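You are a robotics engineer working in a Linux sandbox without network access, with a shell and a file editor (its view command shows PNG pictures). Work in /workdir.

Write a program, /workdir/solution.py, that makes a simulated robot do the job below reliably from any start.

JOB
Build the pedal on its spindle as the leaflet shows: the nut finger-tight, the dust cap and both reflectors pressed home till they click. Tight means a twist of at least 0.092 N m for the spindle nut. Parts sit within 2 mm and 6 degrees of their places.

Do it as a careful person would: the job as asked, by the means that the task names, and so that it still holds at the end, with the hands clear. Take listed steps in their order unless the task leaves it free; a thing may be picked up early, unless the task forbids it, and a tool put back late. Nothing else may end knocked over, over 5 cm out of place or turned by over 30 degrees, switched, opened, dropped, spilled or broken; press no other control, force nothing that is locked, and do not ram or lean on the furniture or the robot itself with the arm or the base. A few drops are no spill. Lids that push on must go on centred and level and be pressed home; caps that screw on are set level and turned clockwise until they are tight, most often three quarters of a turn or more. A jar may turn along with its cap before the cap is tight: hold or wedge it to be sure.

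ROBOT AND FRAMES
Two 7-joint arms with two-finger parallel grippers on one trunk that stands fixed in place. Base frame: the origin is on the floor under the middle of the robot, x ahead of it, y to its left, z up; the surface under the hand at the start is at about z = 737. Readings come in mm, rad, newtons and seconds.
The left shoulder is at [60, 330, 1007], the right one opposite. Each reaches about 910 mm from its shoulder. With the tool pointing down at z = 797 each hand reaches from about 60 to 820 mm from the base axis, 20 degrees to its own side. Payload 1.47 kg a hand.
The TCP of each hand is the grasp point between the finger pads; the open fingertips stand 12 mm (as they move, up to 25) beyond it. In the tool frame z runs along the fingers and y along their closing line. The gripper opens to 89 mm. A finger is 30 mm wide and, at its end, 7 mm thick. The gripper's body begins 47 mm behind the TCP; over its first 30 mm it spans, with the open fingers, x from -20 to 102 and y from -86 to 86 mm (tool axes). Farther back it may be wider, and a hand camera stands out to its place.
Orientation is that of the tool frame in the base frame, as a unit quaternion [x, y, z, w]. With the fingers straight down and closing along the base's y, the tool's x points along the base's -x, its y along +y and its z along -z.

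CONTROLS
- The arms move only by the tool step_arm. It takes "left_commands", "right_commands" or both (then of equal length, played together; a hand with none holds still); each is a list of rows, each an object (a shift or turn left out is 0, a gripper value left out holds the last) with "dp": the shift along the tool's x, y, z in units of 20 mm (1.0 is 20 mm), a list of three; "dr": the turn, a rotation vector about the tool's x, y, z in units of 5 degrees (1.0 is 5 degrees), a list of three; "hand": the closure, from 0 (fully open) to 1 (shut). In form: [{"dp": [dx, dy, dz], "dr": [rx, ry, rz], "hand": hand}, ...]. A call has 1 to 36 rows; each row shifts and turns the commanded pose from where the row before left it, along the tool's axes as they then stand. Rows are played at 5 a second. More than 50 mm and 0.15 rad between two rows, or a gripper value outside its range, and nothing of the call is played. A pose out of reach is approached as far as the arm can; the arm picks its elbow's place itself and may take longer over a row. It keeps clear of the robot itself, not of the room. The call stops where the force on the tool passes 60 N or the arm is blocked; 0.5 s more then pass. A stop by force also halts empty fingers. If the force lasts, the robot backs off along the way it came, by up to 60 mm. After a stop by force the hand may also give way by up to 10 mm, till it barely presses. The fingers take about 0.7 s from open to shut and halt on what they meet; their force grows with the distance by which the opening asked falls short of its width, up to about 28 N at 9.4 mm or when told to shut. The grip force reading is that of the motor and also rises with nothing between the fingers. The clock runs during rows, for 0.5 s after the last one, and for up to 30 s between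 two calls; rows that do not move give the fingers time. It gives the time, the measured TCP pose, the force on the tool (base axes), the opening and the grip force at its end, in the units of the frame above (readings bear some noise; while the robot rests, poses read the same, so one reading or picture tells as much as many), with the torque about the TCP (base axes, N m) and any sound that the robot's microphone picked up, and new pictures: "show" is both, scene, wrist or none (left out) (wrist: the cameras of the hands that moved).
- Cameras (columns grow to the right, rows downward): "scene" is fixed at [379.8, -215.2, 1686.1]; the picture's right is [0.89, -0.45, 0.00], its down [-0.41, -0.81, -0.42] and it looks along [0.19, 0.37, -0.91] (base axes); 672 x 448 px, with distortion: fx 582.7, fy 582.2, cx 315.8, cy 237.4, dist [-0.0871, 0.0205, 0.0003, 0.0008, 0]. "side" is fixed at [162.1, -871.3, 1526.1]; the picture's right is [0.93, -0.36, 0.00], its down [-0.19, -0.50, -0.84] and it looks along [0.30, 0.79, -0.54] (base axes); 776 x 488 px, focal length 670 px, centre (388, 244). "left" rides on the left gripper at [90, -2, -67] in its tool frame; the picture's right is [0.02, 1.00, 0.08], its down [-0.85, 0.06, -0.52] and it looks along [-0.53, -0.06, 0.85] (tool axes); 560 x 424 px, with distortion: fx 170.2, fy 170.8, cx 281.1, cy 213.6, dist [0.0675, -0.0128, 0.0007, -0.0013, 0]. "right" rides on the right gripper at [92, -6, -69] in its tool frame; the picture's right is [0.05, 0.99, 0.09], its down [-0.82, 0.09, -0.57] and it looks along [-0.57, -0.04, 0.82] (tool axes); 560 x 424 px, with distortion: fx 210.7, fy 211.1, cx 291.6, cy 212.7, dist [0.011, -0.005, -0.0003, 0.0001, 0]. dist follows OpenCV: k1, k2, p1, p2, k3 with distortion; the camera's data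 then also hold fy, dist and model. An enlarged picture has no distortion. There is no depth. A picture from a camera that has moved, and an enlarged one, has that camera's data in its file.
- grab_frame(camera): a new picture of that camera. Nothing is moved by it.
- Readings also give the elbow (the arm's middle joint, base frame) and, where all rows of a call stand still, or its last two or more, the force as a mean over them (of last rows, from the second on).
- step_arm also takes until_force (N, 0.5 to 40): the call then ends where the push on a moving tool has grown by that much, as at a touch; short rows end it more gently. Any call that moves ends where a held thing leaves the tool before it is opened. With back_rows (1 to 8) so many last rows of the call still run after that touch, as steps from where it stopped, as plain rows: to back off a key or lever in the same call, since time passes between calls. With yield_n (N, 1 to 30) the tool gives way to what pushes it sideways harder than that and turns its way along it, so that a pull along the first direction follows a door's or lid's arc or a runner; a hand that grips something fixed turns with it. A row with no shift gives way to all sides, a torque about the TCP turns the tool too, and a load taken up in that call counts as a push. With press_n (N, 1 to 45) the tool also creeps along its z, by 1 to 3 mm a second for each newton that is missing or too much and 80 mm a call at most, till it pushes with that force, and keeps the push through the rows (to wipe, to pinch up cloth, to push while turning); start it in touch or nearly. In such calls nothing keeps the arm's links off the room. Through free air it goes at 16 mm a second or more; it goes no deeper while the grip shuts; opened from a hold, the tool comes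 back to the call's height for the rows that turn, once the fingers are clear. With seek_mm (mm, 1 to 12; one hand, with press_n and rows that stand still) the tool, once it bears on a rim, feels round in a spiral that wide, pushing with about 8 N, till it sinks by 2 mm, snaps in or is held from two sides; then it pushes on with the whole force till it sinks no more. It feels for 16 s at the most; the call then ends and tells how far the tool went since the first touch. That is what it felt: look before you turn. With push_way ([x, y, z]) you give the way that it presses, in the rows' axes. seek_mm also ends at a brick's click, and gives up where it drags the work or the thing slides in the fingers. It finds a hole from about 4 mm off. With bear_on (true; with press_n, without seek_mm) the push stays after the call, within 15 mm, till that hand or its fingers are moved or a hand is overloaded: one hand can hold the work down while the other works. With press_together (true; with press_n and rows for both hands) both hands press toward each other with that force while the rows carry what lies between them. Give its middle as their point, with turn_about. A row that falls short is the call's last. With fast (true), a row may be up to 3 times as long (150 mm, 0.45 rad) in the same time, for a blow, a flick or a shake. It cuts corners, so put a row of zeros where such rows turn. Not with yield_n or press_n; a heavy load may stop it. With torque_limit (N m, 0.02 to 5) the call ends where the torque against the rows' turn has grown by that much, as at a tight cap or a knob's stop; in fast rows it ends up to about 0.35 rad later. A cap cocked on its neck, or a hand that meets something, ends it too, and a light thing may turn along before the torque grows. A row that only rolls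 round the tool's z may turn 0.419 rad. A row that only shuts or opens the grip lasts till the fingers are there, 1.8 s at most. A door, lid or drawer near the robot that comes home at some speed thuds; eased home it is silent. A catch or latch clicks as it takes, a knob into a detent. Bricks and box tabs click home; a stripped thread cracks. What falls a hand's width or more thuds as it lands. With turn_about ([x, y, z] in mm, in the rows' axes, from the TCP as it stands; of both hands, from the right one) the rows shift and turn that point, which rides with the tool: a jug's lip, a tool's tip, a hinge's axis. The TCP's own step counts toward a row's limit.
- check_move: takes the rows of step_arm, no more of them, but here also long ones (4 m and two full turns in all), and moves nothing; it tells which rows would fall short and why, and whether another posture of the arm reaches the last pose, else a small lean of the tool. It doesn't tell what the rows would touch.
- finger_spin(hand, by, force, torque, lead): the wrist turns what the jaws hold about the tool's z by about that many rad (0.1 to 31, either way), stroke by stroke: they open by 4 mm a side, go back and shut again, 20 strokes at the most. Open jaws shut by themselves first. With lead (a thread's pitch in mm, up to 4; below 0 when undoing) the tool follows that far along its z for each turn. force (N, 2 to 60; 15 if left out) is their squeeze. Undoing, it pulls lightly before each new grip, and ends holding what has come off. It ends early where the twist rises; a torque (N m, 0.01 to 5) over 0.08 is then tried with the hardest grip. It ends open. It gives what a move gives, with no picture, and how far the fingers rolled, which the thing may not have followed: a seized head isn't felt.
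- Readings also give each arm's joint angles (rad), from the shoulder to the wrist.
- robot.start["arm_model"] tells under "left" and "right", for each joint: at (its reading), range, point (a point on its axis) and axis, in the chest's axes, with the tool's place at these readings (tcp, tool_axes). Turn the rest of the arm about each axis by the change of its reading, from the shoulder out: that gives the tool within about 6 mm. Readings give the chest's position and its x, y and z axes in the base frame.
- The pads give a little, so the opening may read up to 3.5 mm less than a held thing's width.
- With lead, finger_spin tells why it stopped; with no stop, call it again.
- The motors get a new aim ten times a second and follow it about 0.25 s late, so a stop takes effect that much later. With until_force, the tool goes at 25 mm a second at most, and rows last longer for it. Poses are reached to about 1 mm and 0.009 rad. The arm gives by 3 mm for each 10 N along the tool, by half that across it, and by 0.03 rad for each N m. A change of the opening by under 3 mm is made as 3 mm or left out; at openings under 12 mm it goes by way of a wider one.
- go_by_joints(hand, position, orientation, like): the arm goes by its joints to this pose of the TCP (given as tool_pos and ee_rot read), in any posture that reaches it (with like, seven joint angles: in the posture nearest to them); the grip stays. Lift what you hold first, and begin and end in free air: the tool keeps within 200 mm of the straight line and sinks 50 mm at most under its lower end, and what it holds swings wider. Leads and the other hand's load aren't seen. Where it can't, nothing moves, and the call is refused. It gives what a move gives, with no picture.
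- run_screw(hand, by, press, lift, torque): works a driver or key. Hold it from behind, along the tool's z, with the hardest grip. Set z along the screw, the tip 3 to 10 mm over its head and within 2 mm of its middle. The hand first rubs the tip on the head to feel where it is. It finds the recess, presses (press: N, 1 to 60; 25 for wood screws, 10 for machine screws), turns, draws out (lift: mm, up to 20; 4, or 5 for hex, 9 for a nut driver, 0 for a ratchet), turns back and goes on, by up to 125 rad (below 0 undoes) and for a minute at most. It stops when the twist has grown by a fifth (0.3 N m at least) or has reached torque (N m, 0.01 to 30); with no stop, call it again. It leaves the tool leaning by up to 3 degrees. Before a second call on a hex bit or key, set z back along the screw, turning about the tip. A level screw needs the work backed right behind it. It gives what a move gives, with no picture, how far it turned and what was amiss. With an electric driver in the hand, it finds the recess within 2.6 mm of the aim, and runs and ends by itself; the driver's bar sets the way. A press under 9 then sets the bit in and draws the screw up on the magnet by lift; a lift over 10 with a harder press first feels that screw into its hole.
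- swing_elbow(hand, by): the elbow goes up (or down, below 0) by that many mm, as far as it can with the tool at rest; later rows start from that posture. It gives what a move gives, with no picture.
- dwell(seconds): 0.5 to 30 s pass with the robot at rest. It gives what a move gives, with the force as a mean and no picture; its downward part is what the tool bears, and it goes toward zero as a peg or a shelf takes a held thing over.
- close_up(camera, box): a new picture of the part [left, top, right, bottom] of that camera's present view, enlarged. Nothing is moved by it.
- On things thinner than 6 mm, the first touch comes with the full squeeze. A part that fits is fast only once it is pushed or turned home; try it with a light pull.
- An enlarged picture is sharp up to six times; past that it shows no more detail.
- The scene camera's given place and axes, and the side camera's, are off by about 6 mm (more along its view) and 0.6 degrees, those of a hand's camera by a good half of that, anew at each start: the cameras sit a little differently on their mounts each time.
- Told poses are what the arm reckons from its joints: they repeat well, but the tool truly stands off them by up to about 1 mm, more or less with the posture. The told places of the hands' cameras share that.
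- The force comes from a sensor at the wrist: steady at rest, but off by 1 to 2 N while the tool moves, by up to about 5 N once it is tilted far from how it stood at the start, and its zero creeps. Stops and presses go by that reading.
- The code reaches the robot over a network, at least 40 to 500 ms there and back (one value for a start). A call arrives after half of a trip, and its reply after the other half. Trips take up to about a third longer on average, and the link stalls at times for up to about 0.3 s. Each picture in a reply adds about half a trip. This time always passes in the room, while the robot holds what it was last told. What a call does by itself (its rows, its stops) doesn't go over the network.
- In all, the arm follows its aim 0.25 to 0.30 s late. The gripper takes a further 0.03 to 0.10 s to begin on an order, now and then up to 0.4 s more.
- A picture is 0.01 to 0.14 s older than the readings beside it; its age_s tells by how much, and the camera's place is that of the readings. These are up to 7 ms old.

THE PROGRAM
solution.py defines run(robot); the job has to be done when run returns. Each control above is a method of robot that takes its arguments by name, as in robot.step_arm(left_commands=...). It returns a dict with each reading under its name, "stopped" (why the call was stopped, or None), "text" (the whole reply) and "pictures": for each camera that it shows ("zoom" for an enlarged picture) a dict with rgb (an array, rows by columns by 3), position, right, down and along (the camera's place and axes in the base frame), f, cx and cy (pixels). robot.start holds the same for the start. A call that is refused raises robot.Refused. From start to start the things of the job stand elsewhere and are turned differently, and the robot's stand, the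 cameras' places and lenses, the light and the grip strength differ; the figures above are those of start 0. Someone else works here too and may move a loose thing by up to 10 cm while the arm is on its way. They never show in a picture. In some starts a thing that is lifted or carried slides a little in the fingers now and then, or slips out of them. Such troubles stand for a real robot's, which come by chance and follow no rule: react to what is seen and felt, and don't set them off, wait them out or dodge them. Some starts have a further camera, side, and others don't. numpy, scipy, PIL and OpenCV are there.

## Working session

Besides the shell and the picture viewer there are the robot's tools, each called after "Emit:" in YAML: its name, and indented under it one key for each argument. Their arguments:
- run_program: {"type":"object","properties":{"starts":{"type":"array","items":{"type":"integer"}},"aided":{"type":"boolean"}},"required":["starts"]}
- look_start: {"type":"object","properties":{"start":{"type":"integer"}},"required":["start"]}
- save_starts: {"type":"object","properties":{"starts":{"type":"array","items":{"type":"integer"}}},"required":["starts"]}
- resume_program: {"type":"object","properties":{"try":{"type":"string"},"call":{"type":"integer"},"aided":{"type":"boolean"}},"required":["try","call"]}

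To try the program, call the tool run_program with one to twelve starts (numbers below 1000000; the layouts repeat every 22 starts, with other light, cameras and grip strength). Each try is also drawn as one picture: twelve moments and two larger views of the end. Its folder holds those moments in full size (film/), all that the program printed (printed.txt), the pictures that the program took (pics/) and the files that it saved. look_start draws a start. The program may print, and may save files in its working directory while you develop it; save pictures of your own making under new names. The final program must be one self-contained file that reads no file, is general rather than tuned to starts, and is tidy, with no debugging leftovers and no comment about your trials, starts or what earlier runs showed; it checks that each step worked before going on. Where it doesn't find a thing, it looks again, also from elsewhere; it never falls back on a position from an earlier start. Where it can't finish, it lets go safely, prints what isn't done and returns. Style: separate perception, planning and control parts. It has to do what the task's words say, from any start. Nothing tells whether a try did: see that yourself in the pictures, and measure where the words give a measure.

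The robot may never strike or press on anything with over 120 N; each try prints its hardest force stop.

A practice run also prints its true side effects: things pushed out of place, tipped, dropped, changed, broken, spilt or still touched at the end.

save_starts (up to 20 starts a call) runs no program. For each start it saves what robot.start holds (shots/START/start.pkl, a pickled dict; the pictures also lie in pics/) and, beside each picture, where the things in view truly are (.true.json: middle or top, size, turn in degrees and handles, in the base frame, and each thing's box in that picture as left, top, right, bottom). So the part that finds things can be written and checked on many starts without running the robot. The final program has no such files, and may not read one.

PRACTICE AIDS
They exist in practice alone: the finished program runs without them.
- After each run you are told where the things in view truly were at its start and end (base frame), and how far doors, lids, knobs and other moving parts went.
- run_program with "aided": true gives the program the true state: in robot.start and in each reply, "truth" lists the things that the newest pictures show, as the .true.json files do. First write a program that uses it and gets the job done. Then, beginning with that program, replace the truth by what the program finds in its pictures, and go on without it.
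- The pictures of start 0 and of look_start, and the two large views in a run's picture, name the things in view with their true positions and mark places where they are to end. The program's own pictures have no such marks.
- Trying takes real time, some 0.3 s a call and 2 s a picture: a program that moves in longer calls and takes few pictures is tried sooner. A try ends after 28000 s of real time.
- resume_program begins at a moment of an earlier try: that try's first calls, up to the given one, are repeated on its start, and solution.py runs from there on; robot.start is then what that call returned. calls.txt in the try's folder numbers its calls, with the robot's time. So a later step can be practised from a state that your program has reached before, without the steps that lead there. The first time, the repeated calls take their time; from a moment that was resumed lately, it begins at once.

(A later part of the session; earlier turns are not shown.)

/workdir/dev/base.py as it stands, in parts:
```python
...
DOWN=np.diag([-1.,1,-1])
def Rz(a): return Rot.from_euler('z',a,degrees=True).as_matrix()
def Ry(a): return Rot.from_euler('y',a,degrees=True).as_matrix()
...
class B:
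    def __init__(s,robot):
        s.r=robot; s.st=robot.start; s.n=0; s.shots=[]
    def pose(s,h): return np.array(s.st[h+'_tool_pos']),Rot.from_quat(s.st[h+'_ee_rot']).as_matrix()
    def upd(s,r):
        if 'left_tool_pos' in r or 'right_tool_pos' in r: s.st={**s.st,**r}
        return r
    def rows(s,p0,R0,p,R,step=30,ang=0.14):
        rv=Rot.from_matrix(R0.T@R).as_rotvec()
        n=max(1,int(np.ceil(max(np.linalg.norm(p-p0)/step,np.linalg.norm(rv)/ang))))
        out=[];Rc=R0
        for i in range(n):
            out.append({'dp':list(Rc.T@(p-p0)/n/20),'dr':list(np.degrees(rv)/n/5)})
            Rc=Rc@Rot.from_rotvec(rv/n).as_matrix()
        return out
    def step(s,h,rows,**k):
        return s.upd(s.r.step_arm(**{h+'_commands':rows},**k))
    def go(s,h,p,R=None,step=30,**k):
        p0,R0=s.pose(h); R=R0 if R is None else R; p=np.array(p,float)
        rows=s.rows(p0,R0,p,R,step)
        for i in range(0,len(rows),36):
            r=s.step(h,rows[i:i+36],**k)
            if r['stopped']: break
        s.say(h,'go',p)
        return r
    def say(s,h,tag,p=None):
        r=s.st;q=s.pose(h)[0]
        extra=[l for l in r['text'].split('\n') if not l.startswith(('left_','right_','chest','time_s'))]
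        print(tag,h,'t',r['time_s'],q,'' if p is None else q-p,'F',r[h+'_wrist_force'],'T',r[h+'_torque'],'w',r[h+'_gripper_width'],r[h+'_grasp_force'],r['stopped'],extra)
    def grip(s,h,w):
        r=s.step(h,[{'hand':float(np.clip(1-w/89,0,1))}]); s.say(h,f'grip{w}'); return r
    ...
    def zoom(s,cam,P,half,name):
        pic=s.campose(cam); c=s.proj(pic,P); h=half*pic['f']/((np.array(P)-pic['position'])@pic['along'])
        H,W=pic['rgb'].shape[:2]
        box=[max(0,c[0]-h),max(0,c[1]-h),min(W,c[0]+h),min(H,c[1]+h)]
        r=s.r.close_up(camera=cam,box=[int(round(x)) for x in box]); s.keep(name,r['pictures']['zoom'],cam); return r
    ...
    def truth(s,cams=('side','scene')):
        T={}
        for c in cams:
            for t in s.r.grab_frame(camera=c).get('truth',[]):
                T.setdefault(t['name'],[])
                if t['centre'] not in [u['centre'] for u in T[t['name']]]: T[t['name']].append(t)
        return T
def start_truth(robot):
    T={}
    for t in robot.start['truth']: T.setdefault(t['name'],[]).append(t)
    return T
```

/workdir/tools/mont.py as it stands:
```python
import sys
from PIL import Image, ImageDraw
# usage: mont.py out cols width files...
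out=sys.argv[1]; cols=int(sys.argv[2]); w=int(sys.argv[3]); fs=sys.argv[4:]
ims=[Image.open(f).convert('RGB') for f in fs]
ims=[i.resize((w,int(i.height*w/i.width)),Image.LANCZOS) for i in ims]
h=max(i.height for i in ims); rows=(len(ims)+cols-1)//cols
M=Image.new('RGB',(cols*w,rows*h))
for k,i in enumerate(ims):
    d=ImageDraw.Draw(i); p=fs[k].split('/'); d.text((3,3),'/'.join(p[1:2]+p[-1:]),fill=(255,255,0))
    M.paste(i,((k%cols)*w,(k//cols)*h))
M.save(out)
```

View /tmp/m.png

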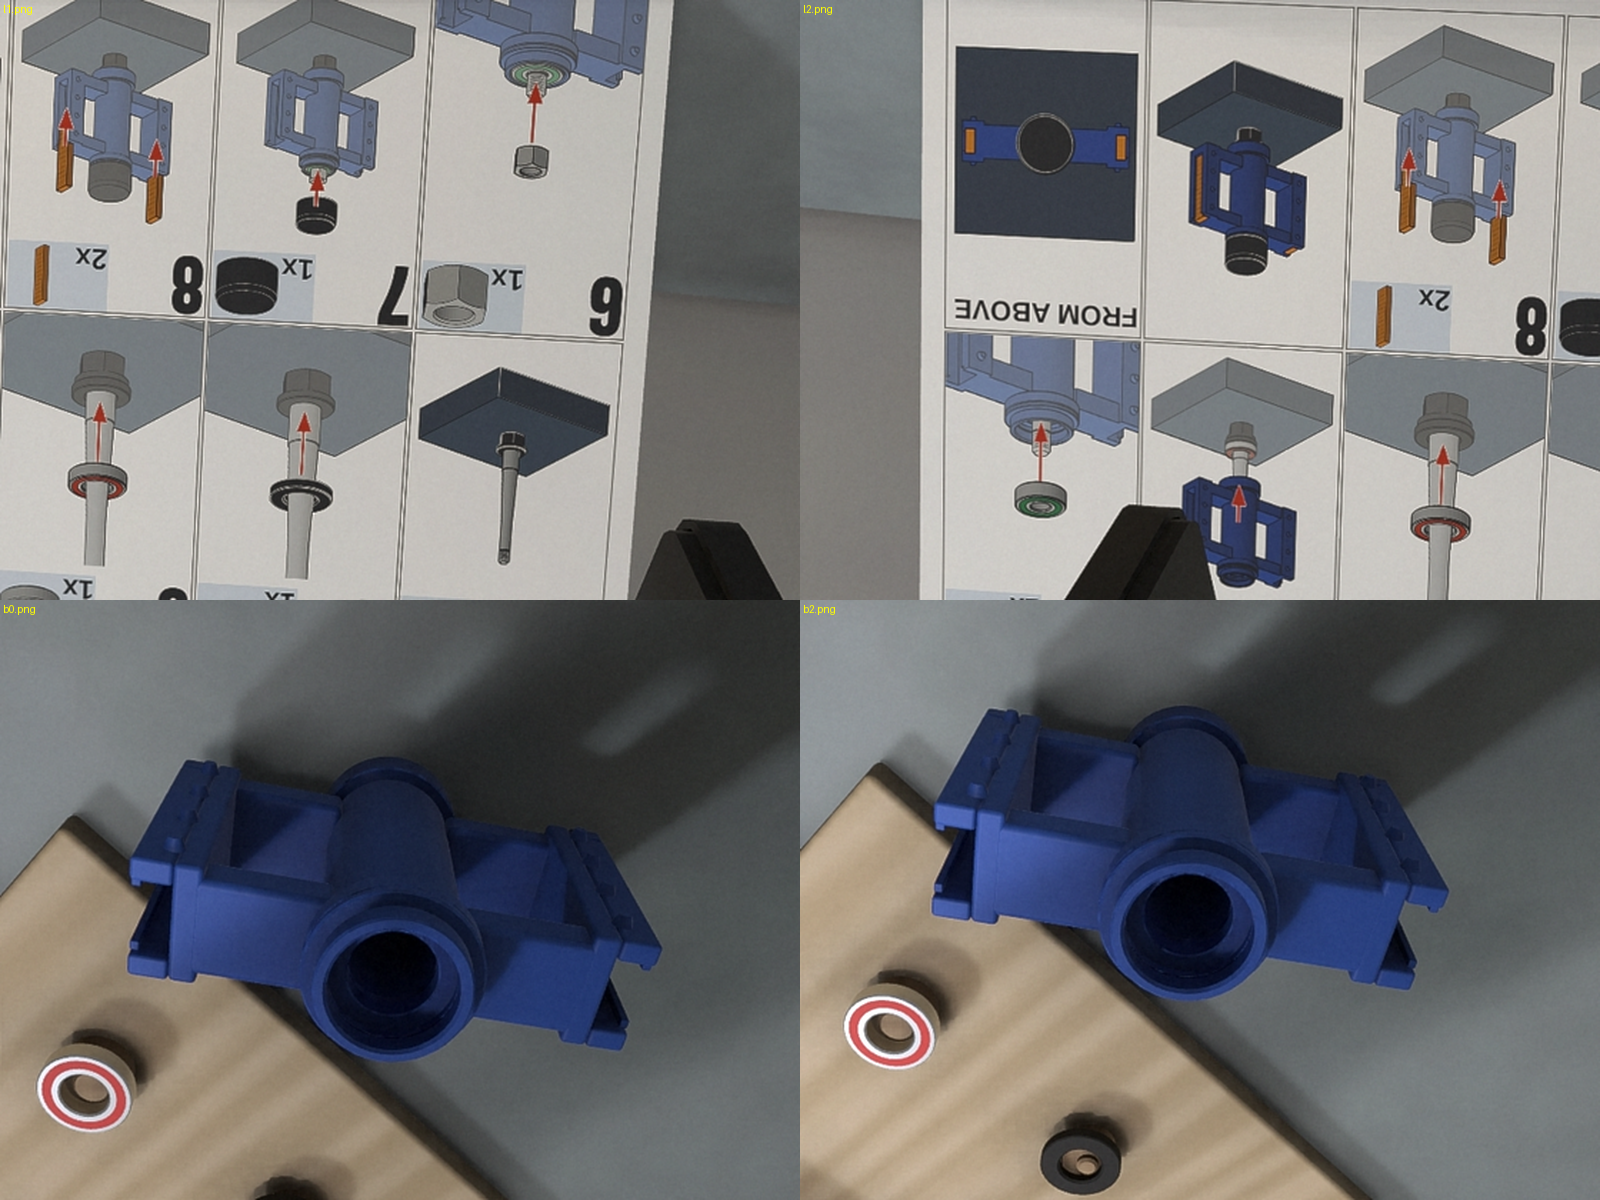

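```bash
cd /workdir; sed -i "s/('left_','right_','chest','time_s')/('left_','right_','chest','time_s','left joints','right joints')/" dev/base.py; cat > dev/e2.py <<'EOF'
def run(robot):
    b=B(robot); T=start_truth(robot); t0=time.time()
    h='left'
    R=Rz(45)@DOWN
    b.go(h,[430,250,830],R)
    def pr(tag):
        p,Q=b.pose(h); print(tag,p,np.degrees(Rot.from_matrix(Q@R.T).as_rotvec()),b.st['time_s'])
    for i in range(4):
        b.step(h,[{}]); pr('still')
    for i in range(2):
        b.upd(robot.dwell(seconds=1)); pr('dwell')
    for i in range(8):
        b.step(h,[{'dp':list(R.T@[0.2,0,0]/20)}]); pr('+.2x')
    for i in range(8):
        b.step(h,[{'dp':list(R.T@[-0.2,0,0]/20)}]); pr('-.2x')
    for i in range(3):
        b.step(h,[{'dp':list(R.T@[0,0,-10]/20)}]); pr('-10z')
    for i in range(3):
        b.step(h,[{'dp':list(R.T@[0,0,10]/20)}]); pr('+10z')
    for i in range(5):
        p0,R0=b.pose(h); b.step(h,b.rows(p0,R0,np.array([430,250,800.]),R)); pr('goto')
    for w in (89,75,60,45,32,24,13,5):
        b.step(h,[{'hand':1-w/89}])
        p0,R0=b.pose(h); b.step(h,b.rows(p0,R0,np.array([430,250,770.]),R))
        b.go(h,[430,250,740],R,step=1,until_force=3)
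        b.upd(robot.dwell(seconds=.5)); b.say(h,'  dwell')
        p0,R0=b.pose(h); b.step(h,b.rows(p0,R0,np.array([430,250,775.]),R))
EOF
cat dev/base.py dev/e2.py > solution.py
```

```text
(no output)
```

Emit:
run_program:
  starts: [2]
  aided: true

```text
start 2: the program ran to its end; ended at 88 s after 74 calls; force stops 0; side effects: none; picture: runs/004_start2/film.png
truly, at the start (base frame, mm): pedal seal middle [673.0, 143.0, 758.0], turned 71.0 degrees; red sealed bearing middle [606.0, 143.0, 759.0], turned -91.0 degrees; pedal body middle [616.0, 237.0, 777.0], turned -144.0 degrees; green sealed bearing middle [603.0, -141.0, 760.0], turned 87.0 degrees; spindle nut middle [518.0, 87.0, 741.0], turned 93.0 degrees; dust cap middle [516.0, 159.0, 747.0], turned 60.0 degrees; pedal reflector middle [754.0, -125.0, 774.0], turned 80.0 degrees; pedal reflector middle [759.0, -168.0, 774.0], turned 72.0 degrees; spindle block middle [659.0, 1.0, 814.0], turned -91.0 degrees; pedal board middle [688.0, 0.0, 750.0], turned -91.0 degrees
truly, at the end (base frame, mm): pedal seal middle [673.0, 143.0, 758.0], turned 71.0 degrees; red sealed bearing middle [606.0, 143.0, 759.0], turned -91.0 degrees; pedal body middle [616.0, 237.0, 777.0], turned -144.0 degrees; green sealed bearing middle [603.0, -141.0, 760.0], turned 87.0 degrees; spindle nut middle [518.0, 87.0, 741.0], turned 93.0 degrees; dust cap middle [516.0, 159.0, 747.0], turned 60.0 degrees; pedal reflector middle [754.0, -125.0, 774.0], turned 80.0 degrees; pedal reflector middle [759.0, -168.0, 774.0], turned 72.0 degrees; spindle block middle [659.0, 1.0, 814.0], turned -91.0 degrees; pedal board middle [688.0, 0.0, 750.0], turned -91.0 degrees
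ool changed by as much as was asked; the commanded pose now lies on the row's line, as far along as the tool got ["stopped in row 12 (left hand): the force on the tool changed by as much as was asked; the commanded pose now lies on the row's line, as far along as the tool got"]
  dwell left t 61.3 [430.3 250.4 760.4]  F [0.1, -0.1, -0.3] T [0.0, 0.01, 0.0] w 44.8 0.2 None []
go left t 66.6 [430.8 250.  761.6] [ 0.8  0.  21.6] F [0.4, -0.1, 0.2] T [-0.02, 0.0, -0.01] w 31.8 0.5 stopped in row 10 (left hand): the force on the tool changed by as much as was asked; the commanded pose now lies on the row's line, as far along as the tool got ["stopped in row 10 (left hand): the force on the tool changed by as much as was asked; the commanded pose now lies on the row's line, as far along as the tool got"]
  dwell left t 67.6 [430.7 250.  761.7]  F [0.0, -0.1, -0.1] T [-0.01, 0.01, 0.0] w 31.8 0.1 None []
go left t 72.8 [430.6 250.3 761.9] [ 0.6  0.3 21.9] F [0.0, 0.0, 1.5] T [0.0, 0.0, -0.02] w 24.1 0.1 stopped in row 10 (left hand): the force on the tool changed by as much as was asked; the commanded pose now lies on the row's line, as far along as the tool got ["stopped in row 10 (left hand): the force on the tool changed by as much as was asked; the commanded pose now lies on the row's line, as far along as the tool got"]
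  dwell left t 73.9 [430.6 250.3 761.9]  F [0.4, 0.2, 1.8] T [0.01, 0.01, -0.01] w 24.1 0.1 None []
go left t 79.2 [430.3 250.1 762. ] [ 0.3  0.1 22. ] F [0.0, 0.0, -0.1] T [-0.03, 0.01, 0.0] w 12.9 0.0 stopped in row 11 (left hand): the force on the tool changed by as much as was asked; the commanded pose now lies on the row's line, as far along as the tool got ["stopped in row 11 (left hand): the force on the tool changed by as much as was asked; the commanded pose now lies on the row's line, as far along as the tool got"]
  dwell left t 80.3 [430.3 250.1 762. ]  F [0.1, 0.1, -0.3] T [-0.01, 0.01, 0.01] w 12.9 0.0 None []
go left t 85.7 [430.9 250.1 761.5] [ 0.9  0.1 21.5] F [0.3, 0.0, -0.1] T [0.01, 0.01, 0.0] w 4.1 0.0 stopped in row 11 (left hand): the force on the tool changed by as much as was asked; the commanded pose now lies on the row's line, as far along as the tool got ["stopped in row 11 (left hand): the force on the tool changed by as much as was asked; the commanded pose now lies on the row's line, as far along as the tool got"]
  dwell left t 86.8 [430.8 250.  761.5]  F [0.2, -0.1, -0.2] T [0.01, 0.01, 0.0] w 4.1 0.0 None []
```

```bash
cd /workdir; head -40 runs/004*/printed.txt | cut -c1-260
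```

```text
go left t 2.4 [430.1 250.1 830.2] [0.1 0.1 0.2] F [0.0, 0.2, 0.1] T [-0.02, -0.01, 0.01] w 88.8 0.1 None []
still [430.1 250.1 830.2] [0.21 0.09 0.03] 3.2
still [430.1 250.1 830.2] [0.21 0.09 0.03] 4.2
still [430.1 250.1 830.2] [0.21 0.09 0.03] 5.0
still [430.1 250.1 830.2] [0.21 0.09 0.03] 5.8
dwell [430.1 250.1 830.2] [0.21 0.09 0.03] 7.4
dwell [430.1 250.1 830.2] [0.21 0.09 0.03] 8.9
+.2x [430.1 250.1 830.2] [0.21 0.09 0.03] 9.7
+.2x [430.1 250.1 830.2] [0.21 0.09 0.03] 10.5
+.2x [430.1 250.1 830.2] [0.21 0.09 0.03] 11.3
+.2x [431.1 249.6 830. ] [0.21 0.09 0.03] 12.1
+.2x [431.  249.7 830. ] [0.21 0.09 0.03] 12.9
+.2x [431.  249.7 830. ] [0.21 0.09 0.03] 13.7
+.2x [431.  249.7 830. ] [0.21 0.09 0.03] 14.5
+.2x [431.  249.7 830. ] [0.21 0.09 0.03] 15.3
-.2x [431.  249.7 830. ] [0.21 0.09 0.03] 16.1
-.2x [431.  249.7 830. ] [0.21 0.09 0.03] 16.9
-.2x [431.  249.7 830. ] [0.21 0.09 0.03] 17.8
-.2x [431.  249.7 830. ] [0.21 0.09 0.03] 18.6
-.2x [431.  249.7 830. ] [0.21 0.09 0.03] 19.4
-.2x [430.1 249.6 830.1] [0.21 0.09 0.03] 20.1
-.2x [430.2 249.5 830.1] [0.21 0.09 0.03] 20.9
-.2x [430.2 249.5 830.1] [0.21 0.09 0.03] 21.7
-10z [430.2 249.8 819.5] [0.32 0.13 0.03] 22.5
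-10z [430.3 249.7 810.1] [0.17 0.19 0.03] 23.3
-10z [430.5 250.2 799.8] [0.17 0.19 0.18] 24.1
+10z [430.1 249.5 810. ] [0.21 0.09 0.03] 24.9
+10z [430.1 249.1 820.3] [0.21 0.09 0.13] 25.7
+10z [430.7 249.6 830.1] [0.21 0.09 0.03] 26.5
goto [429.9 250.8 799.9] [-0.32 -0.13  0.03] 27.5
goto [429.7 249.6 799.8] [0.17 0.19 0.03] 28.3
goto [429.7 249.7 799.9] [ 0.13 -0.32  0.03] 29.1
goto [429.9 249.7 799.9] [-0.24  0.27  0.03] 30.1
goto [430.3 250.5 800.1] [ 0.13 -0.32  0.03] 30.9
go left t 38.0 [429.7 250.3 749.2] [-0.3  0.3  9.2] F [0.4, 0.1, 0.1] T [0.02, 0.05, -0.01] w 88.8 0.3 stopped in row 24 (left hand): the force on the tool changed by as much as was asked; the commanded pose now lies on the row's line, as far along as the tool
  dwell left t 39.0 [429.6 250.1 749.2]  F [0.3, 0.1, 0.0] T [0.02, 0.04, 0.0] w 88.8 0.1 None []
go left t 46.1 [430.5 250.  754.1] [ 0.5  0.  14.1] F [0.4, 0.2, 0.7] T [0.0, 0.07, 0.0] w 75.1 0.1 stopped in row 19 (left hand): the force on the tool changed by as much as was asked; the commanded pose now lies on the row's line, as far along as the tool go
  dwell left t 47.1 [430.5 250.  754.1]  F [0.4, 0.1, 0.7] T [0.01, 0.05, 0.0] w 74.7 0.5 None []
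go left t 53.4 [430.  249.6 758. ] [ 0.  -0.4 18. ] F [0.2, -0.1, 0.0] T [-0.01, 0.02, 0.0] w 59.9 0.3 stopped in row 16 (left hand): the force on the tool changed by as much as was asked; the commanded pose now lies on the row's line, as far along as the tool
  dwell left t 54.5 [430.  249.6 758. ]  F [0.3, 0.0, 0.1] T [-0.02, 0.02, 0.01] w 59.9 0.4 None []
```

```bash
cd /workdir; python3 - <<'EOF'
s=open('dev/base.py').read()
s=s.replace("r[h+'_grasp_force'],r['stopped'],extra)","r[h+'_grasp_force'],[e[:150] for e in extra])")
open('dev/base.py','w').write(s)
EOF
cat > dev/e2.py <<'EOF'
import cv2
def run(robot):
    b=B(robot); T=start_truth(robot); t0=time.time()
    h='left'
    R=Rz(20)@DOWN
    c=np.array(T['red sealed bearing'][0]['centre'])+[0,0,3]
    cmd=c+[0,0,60]
    b.go(h,cmd,R)
    out=[]
    def pr(tag):
        p,Q=b.pose(h)
        pic=b.zoom(h,c,25,'z')['pictures']['zoom']
        im=pic['rgb'].astype(float); m=((im[...,0]-im[...,1])>70).astype(np.uint8)
        cs,_=cv2.findContours(m,cv2.RETR_EXTERNAL,cv2.CHAIN_APPROX_NONE); e=cv2.fitEllipse(max(cs,key=len))
        d=pic['along']+pic['right']*(e[0][0]-pic['cx'])/pic['f']+pic['down']*(e[0][1]-pic['cy'])/pic['f']
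        X=pic['position']+d*(c[2]-pic['position'][2])/d[2]
        C=np.array([pic['right'],pic['down'],pic['along']]).T
        if not out: out.append(C)
        print(tag,'err',p-cmd,'camrot',np.degrees(Rot.from_matrix(C@out[0].T).as_rotvec()),'X',(X-c)[:2],b.st['left_joint angles'])
    def mv(d,tag,n=1,tail=0):
        nonlocal cmd
        b.step(h,[{'dp':list(R.T@d/20/n)}]*n+[{}]*tail); cmd=cmd+d; pr(tag)
    mv([0,0,0],'still')
    for i in range(8): mv([.2,0,0],'+.2x')
    for i in range(5): mv([0,.3,0],'+.3y')
    for i in range(4): mv([0,0,-2],'-2z ')
    for i in range(4): mv([0,0,5],'+5z ',n=5)
    for i in range(4): mv([0,0,-5],'-5zt',n=1,tail=8)
EOF
cat dev/base.py dev/e2.py > solution.py
```

```text
(no output)
```

Emit:
run_program:
  starts: [2]
  aided: true

```text
start 2: the program ran to its end; ended at 40 s after 53 calls; force stops 0; side effects: none; picture: runs/005_start2/film.png
truly, at the start (base frame, mm): pedal seal middle [673.0, 143.0, 758.0], turned 71.0 degrees; red sealed bearing middle [606.0, 143.0, 759.0], turned -91.0 degrees; pedal body middle [616.0, 237.0, 777.0], turned -144.0 degrees; green sealed bearing middle [603.0, -141.0, 760.0], turned 87.0 degrees; spindle nut middle [518.0, 87.0, 741.0], turned 93.0 degrees; dust cap middle [516.0, 159.0, 747.0], turned 60.0 degrees; pedal reflector middle [754.0, -125.0, 774.0], turned 80.0 degrees; pedal reflector middle [759.0, -168.0, 774.0], turned 72.0 degrees; spindle block middle [659.0, 1.0, 814.0], turned -91.0 degrees; pedal board middle [688.0, 0.0, 750.0], turned -91.0 degrees
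truly, at the end (base frame, mm): pedal seal middle [673.0, 143.0, 758.0], turned 71.0 degrees; red sealed bearing middle [606.0, 143.0, 759.0], turned -91.0 degrees; pedal body middle [616.0, 237.0, 777.0], turned -144.0 degrees; green sealed bearing middle [603.0, -141.0, 760.0], turned 87.0 degrees; spindle nut middle [518.0, 87.0, 741.0], turned 93.0 degrees; dust cap middle [516.0, 159.0, 747.0], turned 60.0 degrees; pedal reflector middle [754.0, -125.0, 774.0], turned 80.0 degrees; pedal reflector middle [759.0, -168.0, 774.0], turned 72.0 degrees; spindle block middle [659.0, 1.0, 814.0], turned -91.0 degrees; pedal board middle [688.0, 0.0, 750.0], turned -91.0 degrees; pedal leaflet middle [942.0, 45.0, 865.0], turned -88.0 degrees
4]
+.2x err [ 0.2 -0.3 -0.2] camrot [-0.01  0.06 -0.  ] X [-0.12 -3.33] [0.998, 0.709, -0.815, 1.723, 0.602, 0.984, -2.84]
+.2x err [-0.  -0.3 -0.2] camrot [-0.01  0.06 -0.  ] X [-0.09 -3.31] [0.998, 0.709, -0.815, 1.723, 0.602, 0.984, -2.84]
+.2x err [ 0.6 -0.4 -0.4] camrot [-0.    0.05 -0.01] X [ 0.25 -3.41] [0.995, 0.71, -0.813, 1.717, 0.602, 0.988, -2.84]
+.2x err [ 0.3 -0.4 -0.4] camrot [-0.01  0.04 -0.01] X [ 0.27 -3.34] [0.995, 0.71, -0.813, 1.717, 0.602, 0.988, -2.84]
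+.3y err [ 0.3 -0.7 -0.4] camrot [-0.01  0.04 -0.01] X [ 0.29 -3.34] [0.995, 0.71, -0.813, 1.717, 0.602, 0.988, -2.84]
+.3y err [ 0.5  0.2 -0.4] camrot [-0.01  0.04  0.01] X [-0.03 -3.41] [0.993, 0.71, -0.813, 1.719, 0.6, 0.986, -2.841]
+.3y err [ 0.5 -0.2 -0.4] camrot [-0.01  0.04 -0.  ] X [ 0.06 -3.36] [0.993, 0.71, -0.813, 1.719, 0.6, 0.986, -2.841]
+.3y err [ 0.5 -0.5 -0.4] camrot [-0.01  0.05 -0.  ] X [-0.03 -3.33] [0.993, 0.71, -0.813, 1.719, 0.6, 0.986, -2.841]
+.3y err [ 0.6  0.3 -0.4] camrot [0.01 0.06 0.01] X [ 0.11 -3.19] [0.991, 0.709, -0.813, 1.719, 0.6, 0.986, -2.843]
-2z  err [ 0.6  0.3 -0.3] camrot [0.02 0.06 0.01] X [ 0.14 -3.23] [0.99, 0.712, -0.81, 1.721, 0.602, 0.983, -2.843]
-2z  err [ 0.8  0.4 -0.4] camrot [0.01 0.06 0.02] X [-0.19 -3.27] [0.988, 0.716, -0.806, 1.721, 0.606, 0.977, -2.845]
-2z  err [ 0.8  0.1 -0.4] camrot [0.01 0.07 0.01] X [-0.03 -3.41] [0.986, 0.717, -0.803, 1.723, 0.607, 0.974, -2.847]
-2z  err [ 0.5  0.3 -0.7] camrot [-0.    0.08  0.01] X [-0.09 -3.29] [0.984, 0.721, -0.801, 1.724, 0.609, 0.97, -2.847]
+5z  err [ 0.4 -0.4 -0.2] camrot [-0.01  0.04 -0.02] X [-0.04 -3.44] [0.988, 0.71, -0.805, 1.723, 0.6, 0.977, -2.841]
+5z  err [ 0.1 -0.2  0. ] camrot [-0.02  0.05 -0.  ] X [-0.  -3.5] [0.991, 0.7, -0.81, 1.723, 0.592, 0.986, -2.836]
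+5z  err [ 0.2 -0.1 -0.5] camrot [-0.    0.04  0.  ] X [ 0.34 -3.63] [0.993, 0.693, -0.812, 1.719, 0.585, 0.993, -2.833]
+5z  err [-0.  -0.2  0.4] camrot [-0.02  0.05 -0.  ] X [ 0.08 -3.41] [0.995, 0.682, -0.817, 1.717, 0.574, 1.004, -2.827]
-5zt err [ 0.1 -0.1 -0.5] camrot [-0.    0.05 -0.01] X [ 0.01 -3.65] [0.99, 0.691, -0.808, 1.719, 0.579, 0.993, -2.831]
-5zt err [-0.  -0.3 -0.1] camrot [ 0.01  0.05 -0.01] X [ 0.08 -3.4 ] [0.984, 0.696, -0.801, 1.721, 0.585, 0.984, -2.833]
-5zt err [ 0.3 -0.4  0. ] camrot [-0.01  0.06 -0.  ] X [-0.05 -3.33] [0.981, 0.705, -0.794, 1.724, 0.59, 0.974, -2.836]
-5zt err [ 0.4 -0.5 -0.6] camrot [-0.02  0.05  0.  ] X [-0.23 -3.36] [0.974, 0.712, -0.785, 1.724, 0.595, 0.965, -2.838]
```

```bash
cd /workdir; head -8 runs/005*/printed.txt | cut -c1-260
```

```text
go left t 3.2 [606.8 143.3 821.9] [ 0.8  0.3 -0.1] F [-0.1, 0.1, 0.2] T [-0.02, -0.03, 0.01] w 88.8 0.1 []
still err [ 0.2  0.  -0.2] camrot [ 0.  0. -0.] X [ 0.15 -3.33] [1.002, 0.705, -0.817, 1.728, 0.6, 0.983, -2.84]
+.2x err [ 0.   0.  -0.2] camrot [ 0.01 -0.   -0.  ] X [ 0.13 -3.32] [1.002, 0.705, -0.815, 1.728, 0.6, 0.983, -2.84]
+.2x err [-0.2  0.  -0.2] camrot [ 0.01  0.   -0.  ] X [ 0.15 -3.31] [1.002, 0.705, -0.815, 1.728, 0.6, 0.983, -2.84]
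+.2x err [ 0.5 -0.2 -0.3] camrot [-0.01  0.08  0.  ] X [-0.09 -3.35] [0.998, 0.709, -0.813, 1.723, 0.602, 0.986, -2.84]
+.2x err [ 0.3 -0.3 -0.2] camrot [-0.01  0.06 -0.  ] X [-0.24 -3.36] [0.998, 0.709, -0.815, 1.723, 0.602, 0.984, -2.84]
+.2x err [ 0.2 -0.3 -0.2] camrot [-0.01  0.06 -0.  ] X [-0.12 -3.33] [0.998, 0.709, -0.815, 1.723, 0.602, 0.984, -2.84]
+.2x err [-0.  -0.3 -0.2] camrot [-0.01  0.06 -0.  ] X [-0.09 -3.31] [0.998, 0.709, -0.815, 1.723, 0.602, 0.984, -2.84]
```

```bash
cd /workdir; python3 - <<'EOF'
s=open('dev/base.py').read()
s=s.replace("s.n=0; s.shots=[]","s.n=0; s.cmd={h:s.pose(h) for h in('left','right')}")
s=s.replace("""        return s.upd(s.r.step_arm(**{h+'_commands':rows},**k))""","""        r=s.upd(s.r.step_arm(**{h+'_commands':rows},**k))
        p,R=s.cmd[h]
        for w in rows:
            p=p+R@np.array(w.get('dp',[0,0,0]))*20; R=R@Rot.from_rotvec(np.array(w.get('dr',[0,0,0]))*5.,degrees=True).as_matrix()
        s.cmd[h]=(p,R)
        if r['stopped'] or 'press_n' in k or 'yield_n' in k or 'out of reach' in r['text']: s.cmd[h]=(s.pose(h)[0],R if not 'out of reach' in r['text'] else s.pose(h)[1])
        return r""")
s=s.replace("p0,R0=s.pose(h); R=R0 if","p0,R0=s.cmd[h]; R=R0 if")
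s+='''
def ext(w): return np.interp(w,[0,5,13,24,32,45,60,75,89],[24.5,24.8,25.2,25.2,24.8,23.6,21.2,17.3,12.3])
'''
open('dev/base.py','w').write(s)
EOF
cat > dev/e3.py <<'EOF'
def run(robot):
    b=B(robot); T=start_truth(robot); t0=time.time()
    sp=np.array(T['spindle block'][0]['centre']); sp[2]=T['spindle block'][0]['foot_top_z'][1]
    h='left'
    def tr(*names):
        U=b.truth()
        for n in names: print('   TRUTH',n,[(t['centre'],t['yaw'],t['tilt'],t['foot_top_z']) for t in U.get(n,[])])
    R=Rz(20)@DOWN
    for k,name in enumerate(['pedal seal','red sealed bearing']):
        t=T[name][0]; c=np.array(t['centre']); z=t['foot_top_z'][0]-1.5+25.2
        b.grip(h,38)
        b.go(h,[c[0],c[1],930],R); b.go(h,[c[0],c[1],z],R,step=12); b.grip(h,20)
        b.go(h,[c[0],c[1],920],R); b.go(h,[sp[0],sp[1],915],R)
        b.zoom(h,sp,30,f'r{k}a')
        b.go(h,[sp[0],sp[1],820],R,step=3,until_force=4)
        b.zoom(h,sp-[0,0,70],40,f'r{k}b')
        b.grip(h,36)
        b.zoom(h,sp-[0,0,70],40,f'r{k}c')
        b.go(h,[sp[0],sp[1],930],R); tr(name)
    t=T['pedal body'][0]; c=np.array(t['centre']); top=t['foot_top_z'][1]
    R=Rz(36)@DOWN
    b.grip(h,55)
    b.go(h,[c[0],c[1],930],R); b.go(h,[c[0],c[1],top-5],R,step=12); b.grip(h,20)
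    b.go(h,[c[0],c[1],985],R); tr('pedal body'); R=Rz(89)@DOWN;b.go(h,[sp[0],sp[1],975],R)
    b.zoom(h,sp+[0,0,50],60,f'b0')
    b.go(h,[sp[0],sp[1],840],R,step=3,until_force=6); tr('pedal body')
    b.step(h,[{}]*8,press_n=20); b.say(h,'press'); tr('pedal body','pedal seal','red sealed bearing')
    b.grip(h,50); b.go(h,[sp[0],sp[1],930],R)
    tr('pedal body','pedal seal','red sealed bearing','spindle block')
    b.zoom(h,sp-[0,0,10],30,f'b1'); b.zoom('side',sp-[0,0,50],70,'b2')
    b.go(h,[500,250,1000],Rz(30)@DOWN)
EOF
cat dev/base.py dev/e3.py > solution.py
```

```text
(no output)
```

Emit:
run_program:
  starts: [2]
  aided: true

```text
start 2: the program ran to its end; ended at 70 s after 50 calls; force stops 0; side effects: none; picture: runs/006_start2/film.png
truly, at the start (base frame, mm): pedal seal middle [673.0, 143.0, 758.0], turned 71.0 degrees; red sealed bearing middle [606.0, 143.0, 759.0], turned -91.0 degrees; pedal body middle [616.0, 237.0, 777.0], turned -144.0 degrees; green sealed bearing middle [603.0, -141.0, 760.0], turned 87.0 degrees; spindle nut middle [518.0, 87.0, 741.0], turned 93.0 degrees; dust cap middle [516.0, 159.0, 747.0], turned 60.0 degrees; pedal reflector middle [754.0, -125.0, 774.0], turned 80.0 degrees; pedal reflector middle [759.0, -168.0, 774.0], turned 72.0 degrees; spindle block middle [659.0, 1.0, 814.0], turned -91.0 degrees; pedal board middle [688.0, 0.0, 750.0], turned -91.0 degrees
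truly, at the end (base frame, mm): pedal seal middle [659.0, 0.0, 805.0], turned 70.0 degrees; red sealed bearing middle [660.0, 1.0, 809.0], turned -91.0 degrees; pedal body middle [660.0, 1.0, 844.0], turned -91.0 degrees; green sealed bearing middle [603.0, -141.0, 760.0], turned 87.0 degrees; spindle nut middle [518.0, 87.0, 741.0], turned 93.0 degrees; dust cap middle [516.0, 159.0, 747.0], turned 60.0 degrees; pedal reflector middle [754.0, -125.0, 774.0], turned 80.0 degrees; pedal reflector middle [759.0, -168.0, 774.0], turned 72.0 degrees; spindle block middle [659.0, 1.0, 814.0], turned -91.0 degrees; pedal board middle [688.0, 0.0, 750.0], turned -91.0 degrees
 [-0.01, 0.04, 0.0] w 23.7 17.9 []
go left t 39.7 [659.3   0.8 850.2] [ 0.3 -0.2 30.2] F [-0.1, 0.0, 0.1] T [-0.01, -0.01, 0.0] w 23.7 18.4 ["stopped in row 25 (left hand): the force on the tool changed by as much as was asked; the commanded pose now lies on the row's line, as far along as t"]
grip36 left t 41.0 [659.3   0.8 850.1]  F [-0.2, 0.0, -0.2] T [0.0, -0.03, 0.0] w 36.3 0.1 []
go left t 42.4 [659.2   2.  929.2] [ 0.2  1.  -0.8] F [0.1, 0.4, -0.7] T [-0.05, 0.0, 0.0] w 36.3 0.1 []
   TRUTH red sealed bearing [([660.0, 1.0, 828.0], -91.0, 0, [825.0, 831.0])]
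grip55 left t 43.6 [658.7   1.4 929.8]  F [0.1, 0.0, -0.1] T [0.0, 0.02, 0.0] w 55.1 0.0 []
go left t 45.9 [615.7 237.2 929.5] [-0.3  0.2 -0.5] F [0.1, 0.1, 0.0] T [-0.01, 0.01, -0.01] w 55.1 0.0 []
go left t 48.5 [614.9 237.7 811.6] [-1.1  0.7 -0.4] F [0.3, -0.3, -0.1] T [0.04, 0.04, 0.0] w 55.1 0.1 []
grip20 left t 49.7 [614.7 237.9 811.5]  F [0.0, 0.1, 0.1] T [0.01, 0.04, 0.0] w 30.7 27.7 []
go left t 51.6 [615.1 237.5 985.1] [-0.9  0.5  0.1] F [0.0, -0.2, -1.4] T [0.02, 0.02, -0.01] w 30.7 28.0 []
   TRUTH pedal body [([617.0, 238.0, 951.0], -144.0, 1, [911.0, 992.0])]
go left t 54.2 [658.3   0.6 975.1] [-0.7 -0.4  0.1] F [0.2, -0.1, -0.7] T [0.0, 0.02, -0.01] w 30.7 27.5 []
go left t 60.9 [658.8   0.6 896.1] [-0.2 -0.4 56.1] F [0.2, -0.1, -0.7] T [-0.02, 0.0, 0.0] w 30.7 27.9 ["stopped in row 29 (left hand): the force on the tool changed by as much as was asked; the commanded pose now lies on the row's line, as far along as t"]
   TRUTH pedal body [([659.0, 1.0, 862.0], -91.0, 1, [822.0, 902.0])]
press left t 63.3 [659.7   0.4 877.5]  F [0.0, -0.5, 9.3] T [-0.05, 0.03, 0.01] w 30.7 27.5 []
   TRUTH pedal body [([660.0, 1.0, 844.0], -91.0, 1, [803.0, 885.0])]
   TRUTH pedal seal [([659.0, 0.0, 805.0], 70.0, 1, [803.0, 807.0])]
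   TRUTH red sealed bearing [([660.0, 0.0, 810.0], -91.0, 1, [806.0, 813.0])]
grip50 left t 64.9 [659.7   0.8 877.5]  F [0.1, 0.0, -0.4] T [-0.01, 0.02, 0.0] w 50.3 0.0 []
go left t 66.0 [657.8   1.7 921.1] [-1.2  0.7 -8.9] F [-0.6, 0.0, 0.3] T [-0.02, -0.09, 0.0] w 50.3 0.1 []
   TRUTH pedal body [([660.0, 1.0, 844.0], -91.0, 1, [803.0, 885.0])]
   TRUTH pedal seal [([659.0, 0.0, 805.0], 70.0, 1, [803.0, 807.0])]
   TRUTH red sealed bearing [([660.0, 1.0, 809.0], -91.0, 1, [806.0, 813.0])]
   TRUTH spindle block [([659.0, 1.0, 814.0], -91.0, 0, [749.0, 879.0])]
go left t 69.5 [498.2 250.4 991.6] [-1.8  0.4 -8.4] F [-0.1, -0.5, -0.3] T [0.06, -0.02, 0.0] w 50.3 0.1 []
```

```bash
cd /workdir; head -20 runs/006*/printed.txt | cut -c1-200; tail -3 runs/006*/calls.txt | cut -c1-200; cd runs/006*; python3 ../../tools/mont.py /tmp/m.png 3 560 r0?.png r1?.png b?.png
```

```text
grip38 left t 1.2 [ 386.6  253.6 1091.2]  F [-0.1, 0.1, 0.1] T [-0.01, -0.02, 0.0] w 37.7 0.1 []
go left t 4.3 [673.3 143.5 929.6] [ 0.3  0.5 -0.4] F [-0.2, 0.1, -0.3] T [-0.01, -0.03, 0.0] w 37.7 0.1 []
go left t 7.5 [672.8 142.8 778.8] [-0.2 -0.2 -0.9] F [-0.2, -0.2, -0.1] T [0.02, -0.04, 0.01] w 37.7 0.1 []
grip20 left t 8.6 [672.9 143.1 778.7]  F [-0.3, -0.2, -0.2] T [0.02, -0.05, 0.01] w 23.7 8.7 []
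go left t 10.3 [673.4 143.1 919.9] [ 0.4  0.1 -0.1] F [-0.1, -0.2, 0.1] T [0.02, -0.01, 0.01] w 23.7 8.7 []
go left t 12.0 [659.5   1.2 914.8] [ 0.5  0.2 -0.2] F [0.3, -0.5, -0.7] T [0.04, 0.04, 0.01] w 23.7 8.4 []
go left t 18.0 [659.6   1.1 843.4] [ 0.6  0.1 23.4] F [2.1, -1.2, -3.2] T [0.03, -0.02, 0.0] w 23.7 9.0 ["stopped in row 26 (left hand): the force on the tool changed by as much as was asked; the comm
grip36 left t 19.6 [659.6   1.  843.6]  F [0.0, -0.1, -0.4] T [0.01, 0.0, 0.01] w 35.9 0.0 []
go left t 21.1 [659.1   1.3 932. ] [0.1 0.3 2. ] F [-0.2, 0.0, -0.6] T [0.0, -0.04, 0.0] w 35.9 0.1 []
   TRUTH pedal seal [([660.0, 1.0, 823.0], 70.0, 1, [821.0, 825.0])]
grip38 left t 22.6 [659.2   1.3 932.7]  F [0.1, 0.1, -0.2] T [-0.02, 0.01, 0.0] w 38.9 0.0 []
go left t 25.1 [605.8 144.5 932.4] [-0.2  1.5  2.4] F [0.0, 0.1, -0.2] T [-0.01, -0.01, 0.0] w 38.9 0.0 []
go left t 29.1 [605.7 142.7 781.7] [-0.3 -0.3  2. ] F [-0.1, 0.1, -0.2] T [-0.01, -0.01, 0.0] w 38.9 0.1 []
grip20 left t 30.5 [605.7 142.8 781.7]  F [0.0, 0.0, -0.3] T [0.0, 0.0, 0.01] w 23.7 18.6 []
go left t 32.1 [605.5 143.2 921.8] [-0.5  0.2  1.8] F [0.2, 0.2, -0.5] T [-0.03, 0.01, 0.0] w 23.7 18.4 []
go left t 34.0 [659.    1.  917.7] [0.  0.  2.7] F [0.3, 0.1, -0.6] T [-0.01, 0.04, 0.0] w 23.7 17.9 []
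go left t 39.7 [659.3   0.8 850.2] [ 0.3 -0.2 30.2] F [-0.1, 0.0, 0.1] T [-0.01, -0.01, 0.0] w 23.7 18.4 ["stopped in row 25 (left hand): the force on the tool changed by as much as was asked; the com
grip36 left t 41.0 [659.3   0.8 850.1]  F [-0.2, 0.0, -0.2] T [0.0, -0.03, 0.0] w 36.3 0.1 []
go left t 42.4 [659.2   2.  929.2] [ 0.2  1.  -0.8] F [0.1, 0.4, -0.7] T [-0.05, 0.0, 0.0] w 36.3 0.1 []
   TRUTH red sealed bearing [([660.0, 1.0, 828.0], -91.0, 0, [825.0, 831.0])]
48 66.3 s close_up
49 66.5 s close_up
50 69.5 s step_arm
```

View /tmp/m.png

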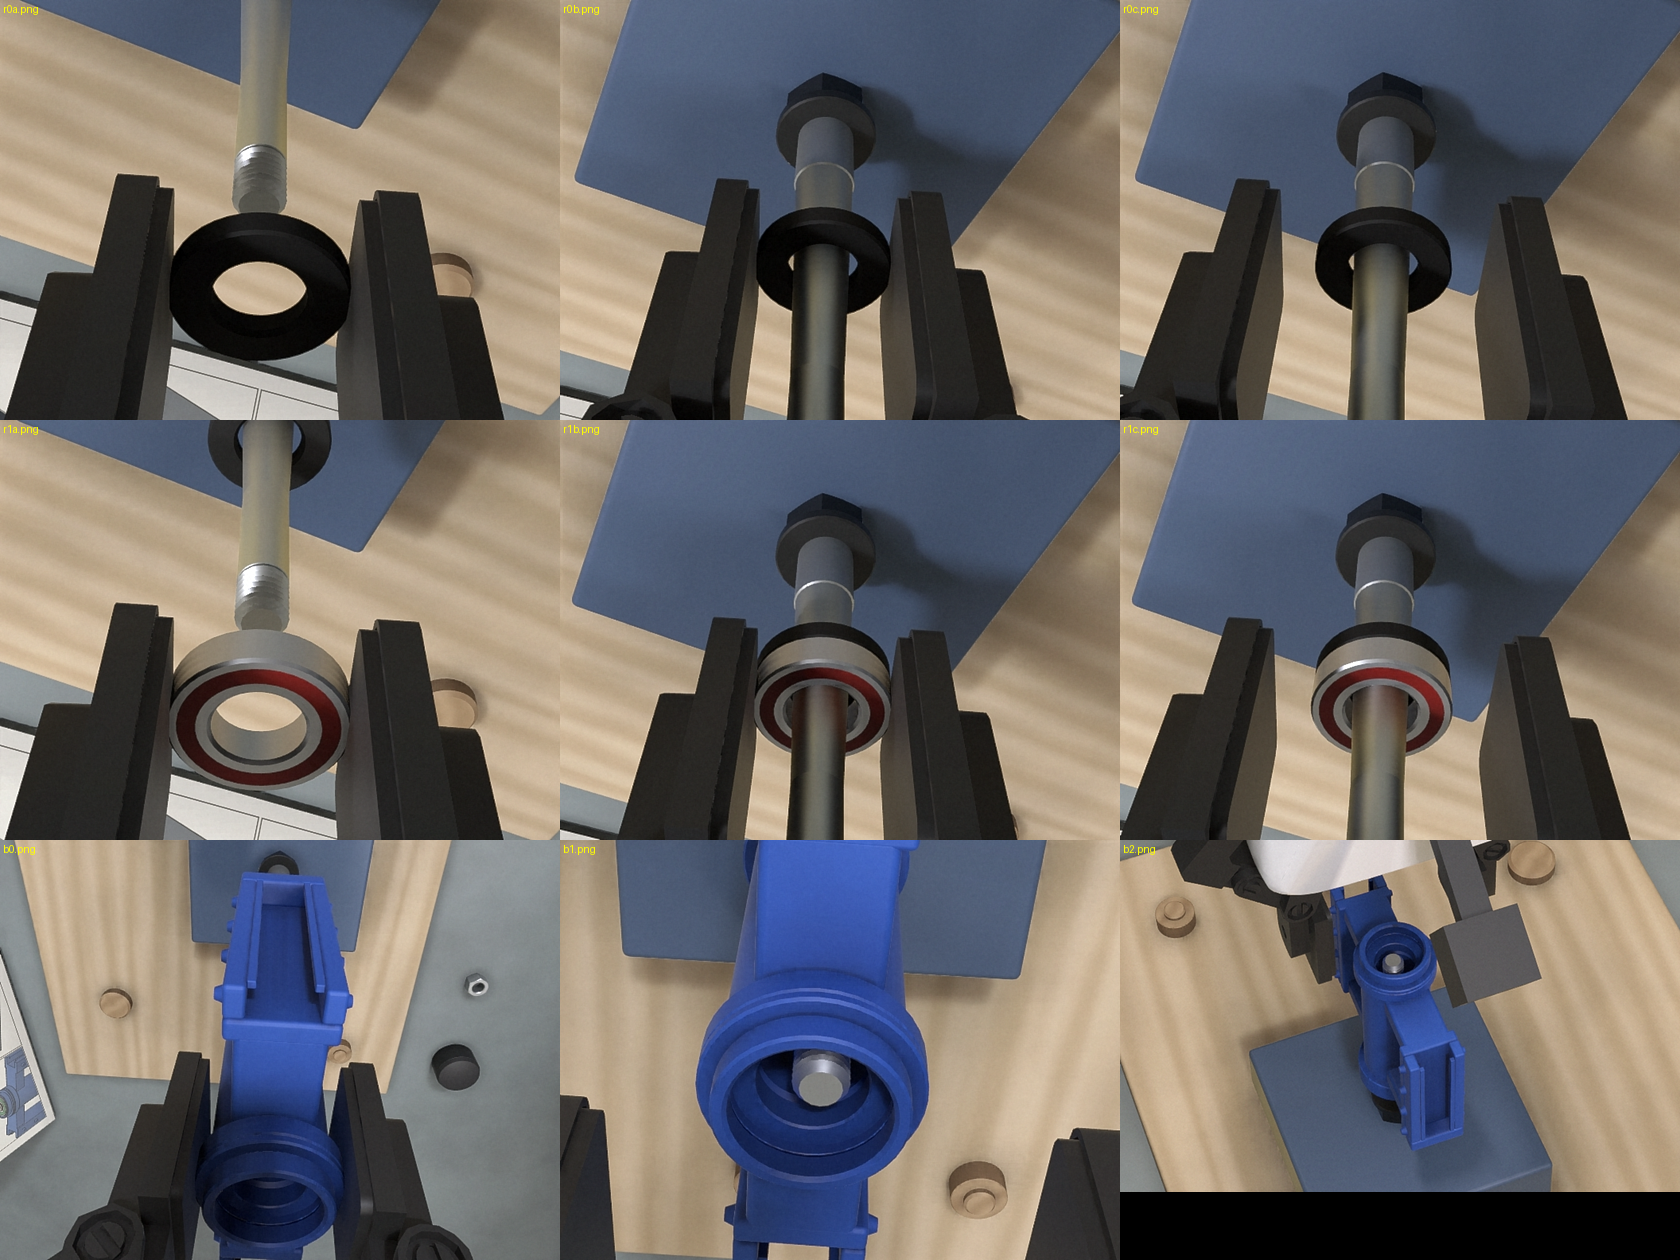

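```bash
cd /workdir; python3 - <<'EOF'
s=open('dev/base.py').read()
s=s.replace("""        s.say(h,'go',p)
        return r""","""        if not k and not r['stopped'] and 'out of reach' not in r['text'] and again and np.linalg.norm(s.pose(h)[0]-p)>1.2 and np.linalg.norm(r[h+'_wrist_force'])<3:
            s.cmd[h]=(s.pose(h)[0],s.cmd[h][1]); return s.go(h,p,R,step,again=False)
        if k or r['stopped'] or 'out of reach' in r['text']: s.say(h,'go',p)
        return r
    def fine(s,h,p,R):
        p=np.array(p,float); s.go(h,p,R)
        for i in range(5):
            e=p-s.pose(h)[0]
            if np.linalg.norm(e[:2])<.3: break
            s.go(h,s.cmd[h][0]+e*.8,R,again=False)
    def prof(s,h,n,dz,fmax):
        out=[]
        for i in range(n):
            p,R=s.cmd[h]; r=s.step(h,s.rows(p,R,p-[0,0,dz],R))
            ex=[l for l in r['text'].split('\\n') if not l.startswith(('left_','right_','chest','time_s','left joints','right joints'))]
            out.append(f"{r[h+'_tool_pos'][2]}:{r[h+'_wrist_force'][2]}"+(str(ex) if ex else ''))
            if r[h+'_wrist_force'][2]>fmax: break
        print('prof',' '.join(out)); s.say(h,'profend')""")
s=s.replace("step=30,**k):\n        p0,R0=s.cmd","step=30,again=True,**k):\n        p0,R0=s.cmd")
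s=s.replace("[e[:150] for e in extra]","[e[:30] if e.startswith('stopped in row') and 'as much as was asked' in e else e[:250] for e in extra]")
s=s.replace("def start_truth","""    def tr(s,*names):
        U=s.truth()
        for n in names: print('   TRUTH',n,[(t['centre'],t['yaw'],t['tilt'],t['foot_top_z']) for t in U.get(n,[])])
        return U
def start_truth""")
open('dev/base.py','w').write(s)
EOF
cat > dev/e3.py <<'EOF'
def run(robot):
    b=B(robot); T=start_truth(robot); t0=time.time()
    sp=np.array(T['spindle block'][0]['centre']); sp[2]=T['spindle block'][0]['foot_top_z'][1]
    sp[:2]=[659,0.6]
    h='left'; tr=b.tr
    R=Rz(20)@DOWN
    b.grip(h,24); b.go(h,[sp[0],sp[1],930],R); b.go(h,[sp[0],sp[1],850],R); b.go(h,[sp[0],sp[1],810],R,step=1.5,until_force=3); b.go(h,[sp[0],sp[1],930],R)
    for k,name in enumerate(['pedal seal','red sealed bearing']):
        t=T[name][0]; c=np.array(t['centre']); z=t['foot_top_z'][0]-1.5+25.2
        b.grip(h,38)
        b.go(h,[c[0],c[1],930],R); b.go(h,[c[0],c[1],z],R,step=12); b.grip(h,20)
        b.go(h,[c[0],c[1],920],R); b.go(h,[sp[0],sp[1],915],R)
        b.go(h,[sp[0],sp[1],870],R,step=3,until_force=4)
        b.prof(h,15,2,10)
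        b.grip(h,36)
        b.go(h,[sp[0],sp[1],930],R); tr(name)
        b.grip(h,15)
        R2=R@Ry(-35); print('tool x',R2[:,0])
        corner=R2@[13,0,24]
        b.go(h,sp+[0,0,15]-corner,R2)
        b.go(h,sp+[0,0,-45]-corner,R2,step=4,until_force=4)
        print('corner dz',corner)
        b.prof(h,30,2,25)
        b.zoom(h,sp-[0,0,85],40,f'r{k}c')
        b.go(h,sp+[0,0,25]-corner,R2); b.go(h,[sp[0],sp[1],930],R); tr(name)
    t=T['pedal body'][0]; c=np.array(t['centre']); top=t['foot_top_z'][1]
    R=Rz(36)@DOWN
    b.grip(h,55)
    b.go(h,[c[0],c[1],930],R); b.go(h,[c[0],c[1],top-5],R,step=12); b.grip(h,20)
    b.go(h,[c[0],c[1],985],R); R=Rz(89)@DOWN;b.go(h,[sp[0],sp[1],975],R)
    b.go(h,[sp[0],sp[1],882],R,step=3,until_force=6)
    b.prof(h,30,1.5,25); tr('pedal body','pedal seal','red sealed bearing')
    b.go(h,b.pose(h)[0],R,again=False)
    b.grip(h,50); b.go(h,[sp[0],sp[1],930],R)
    tr('pedal body','spindle block')
    b.zoom(h,sp-[0,0,10],30,f'b1')
    b.go(h,[500,250,1000],Rz(30)@DOWN)
    h='right'; R=Rz(-20)@DOWN
    t=T['green sealed bearing'][0]; c=np.array(t['centre']); z=t['foot_top_z'][1]-4+25.2
    b.grip(h,38)
    b.go(h,[c[0],c[1],930],R); b.fine(h,[c[0],c[1],z+10],R); b.go(h,[c[0],c[1],z],R,step=12); b.grip(h,12)
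    b.go(h,[c[0],c[1],920],R); b.fine(h,[sp[0],sp[1],912],R); tr('green sealed bearing')
    b.zoom(h,sp,30,f'g0')
    b.prof(h,30,1,15)
    b.zoom(h,sp,30,f'g1'); tr('green sealed bearing')
EOF
cat dev/base.py dev/e3.py > solution.py
```

```text
(no output)
```

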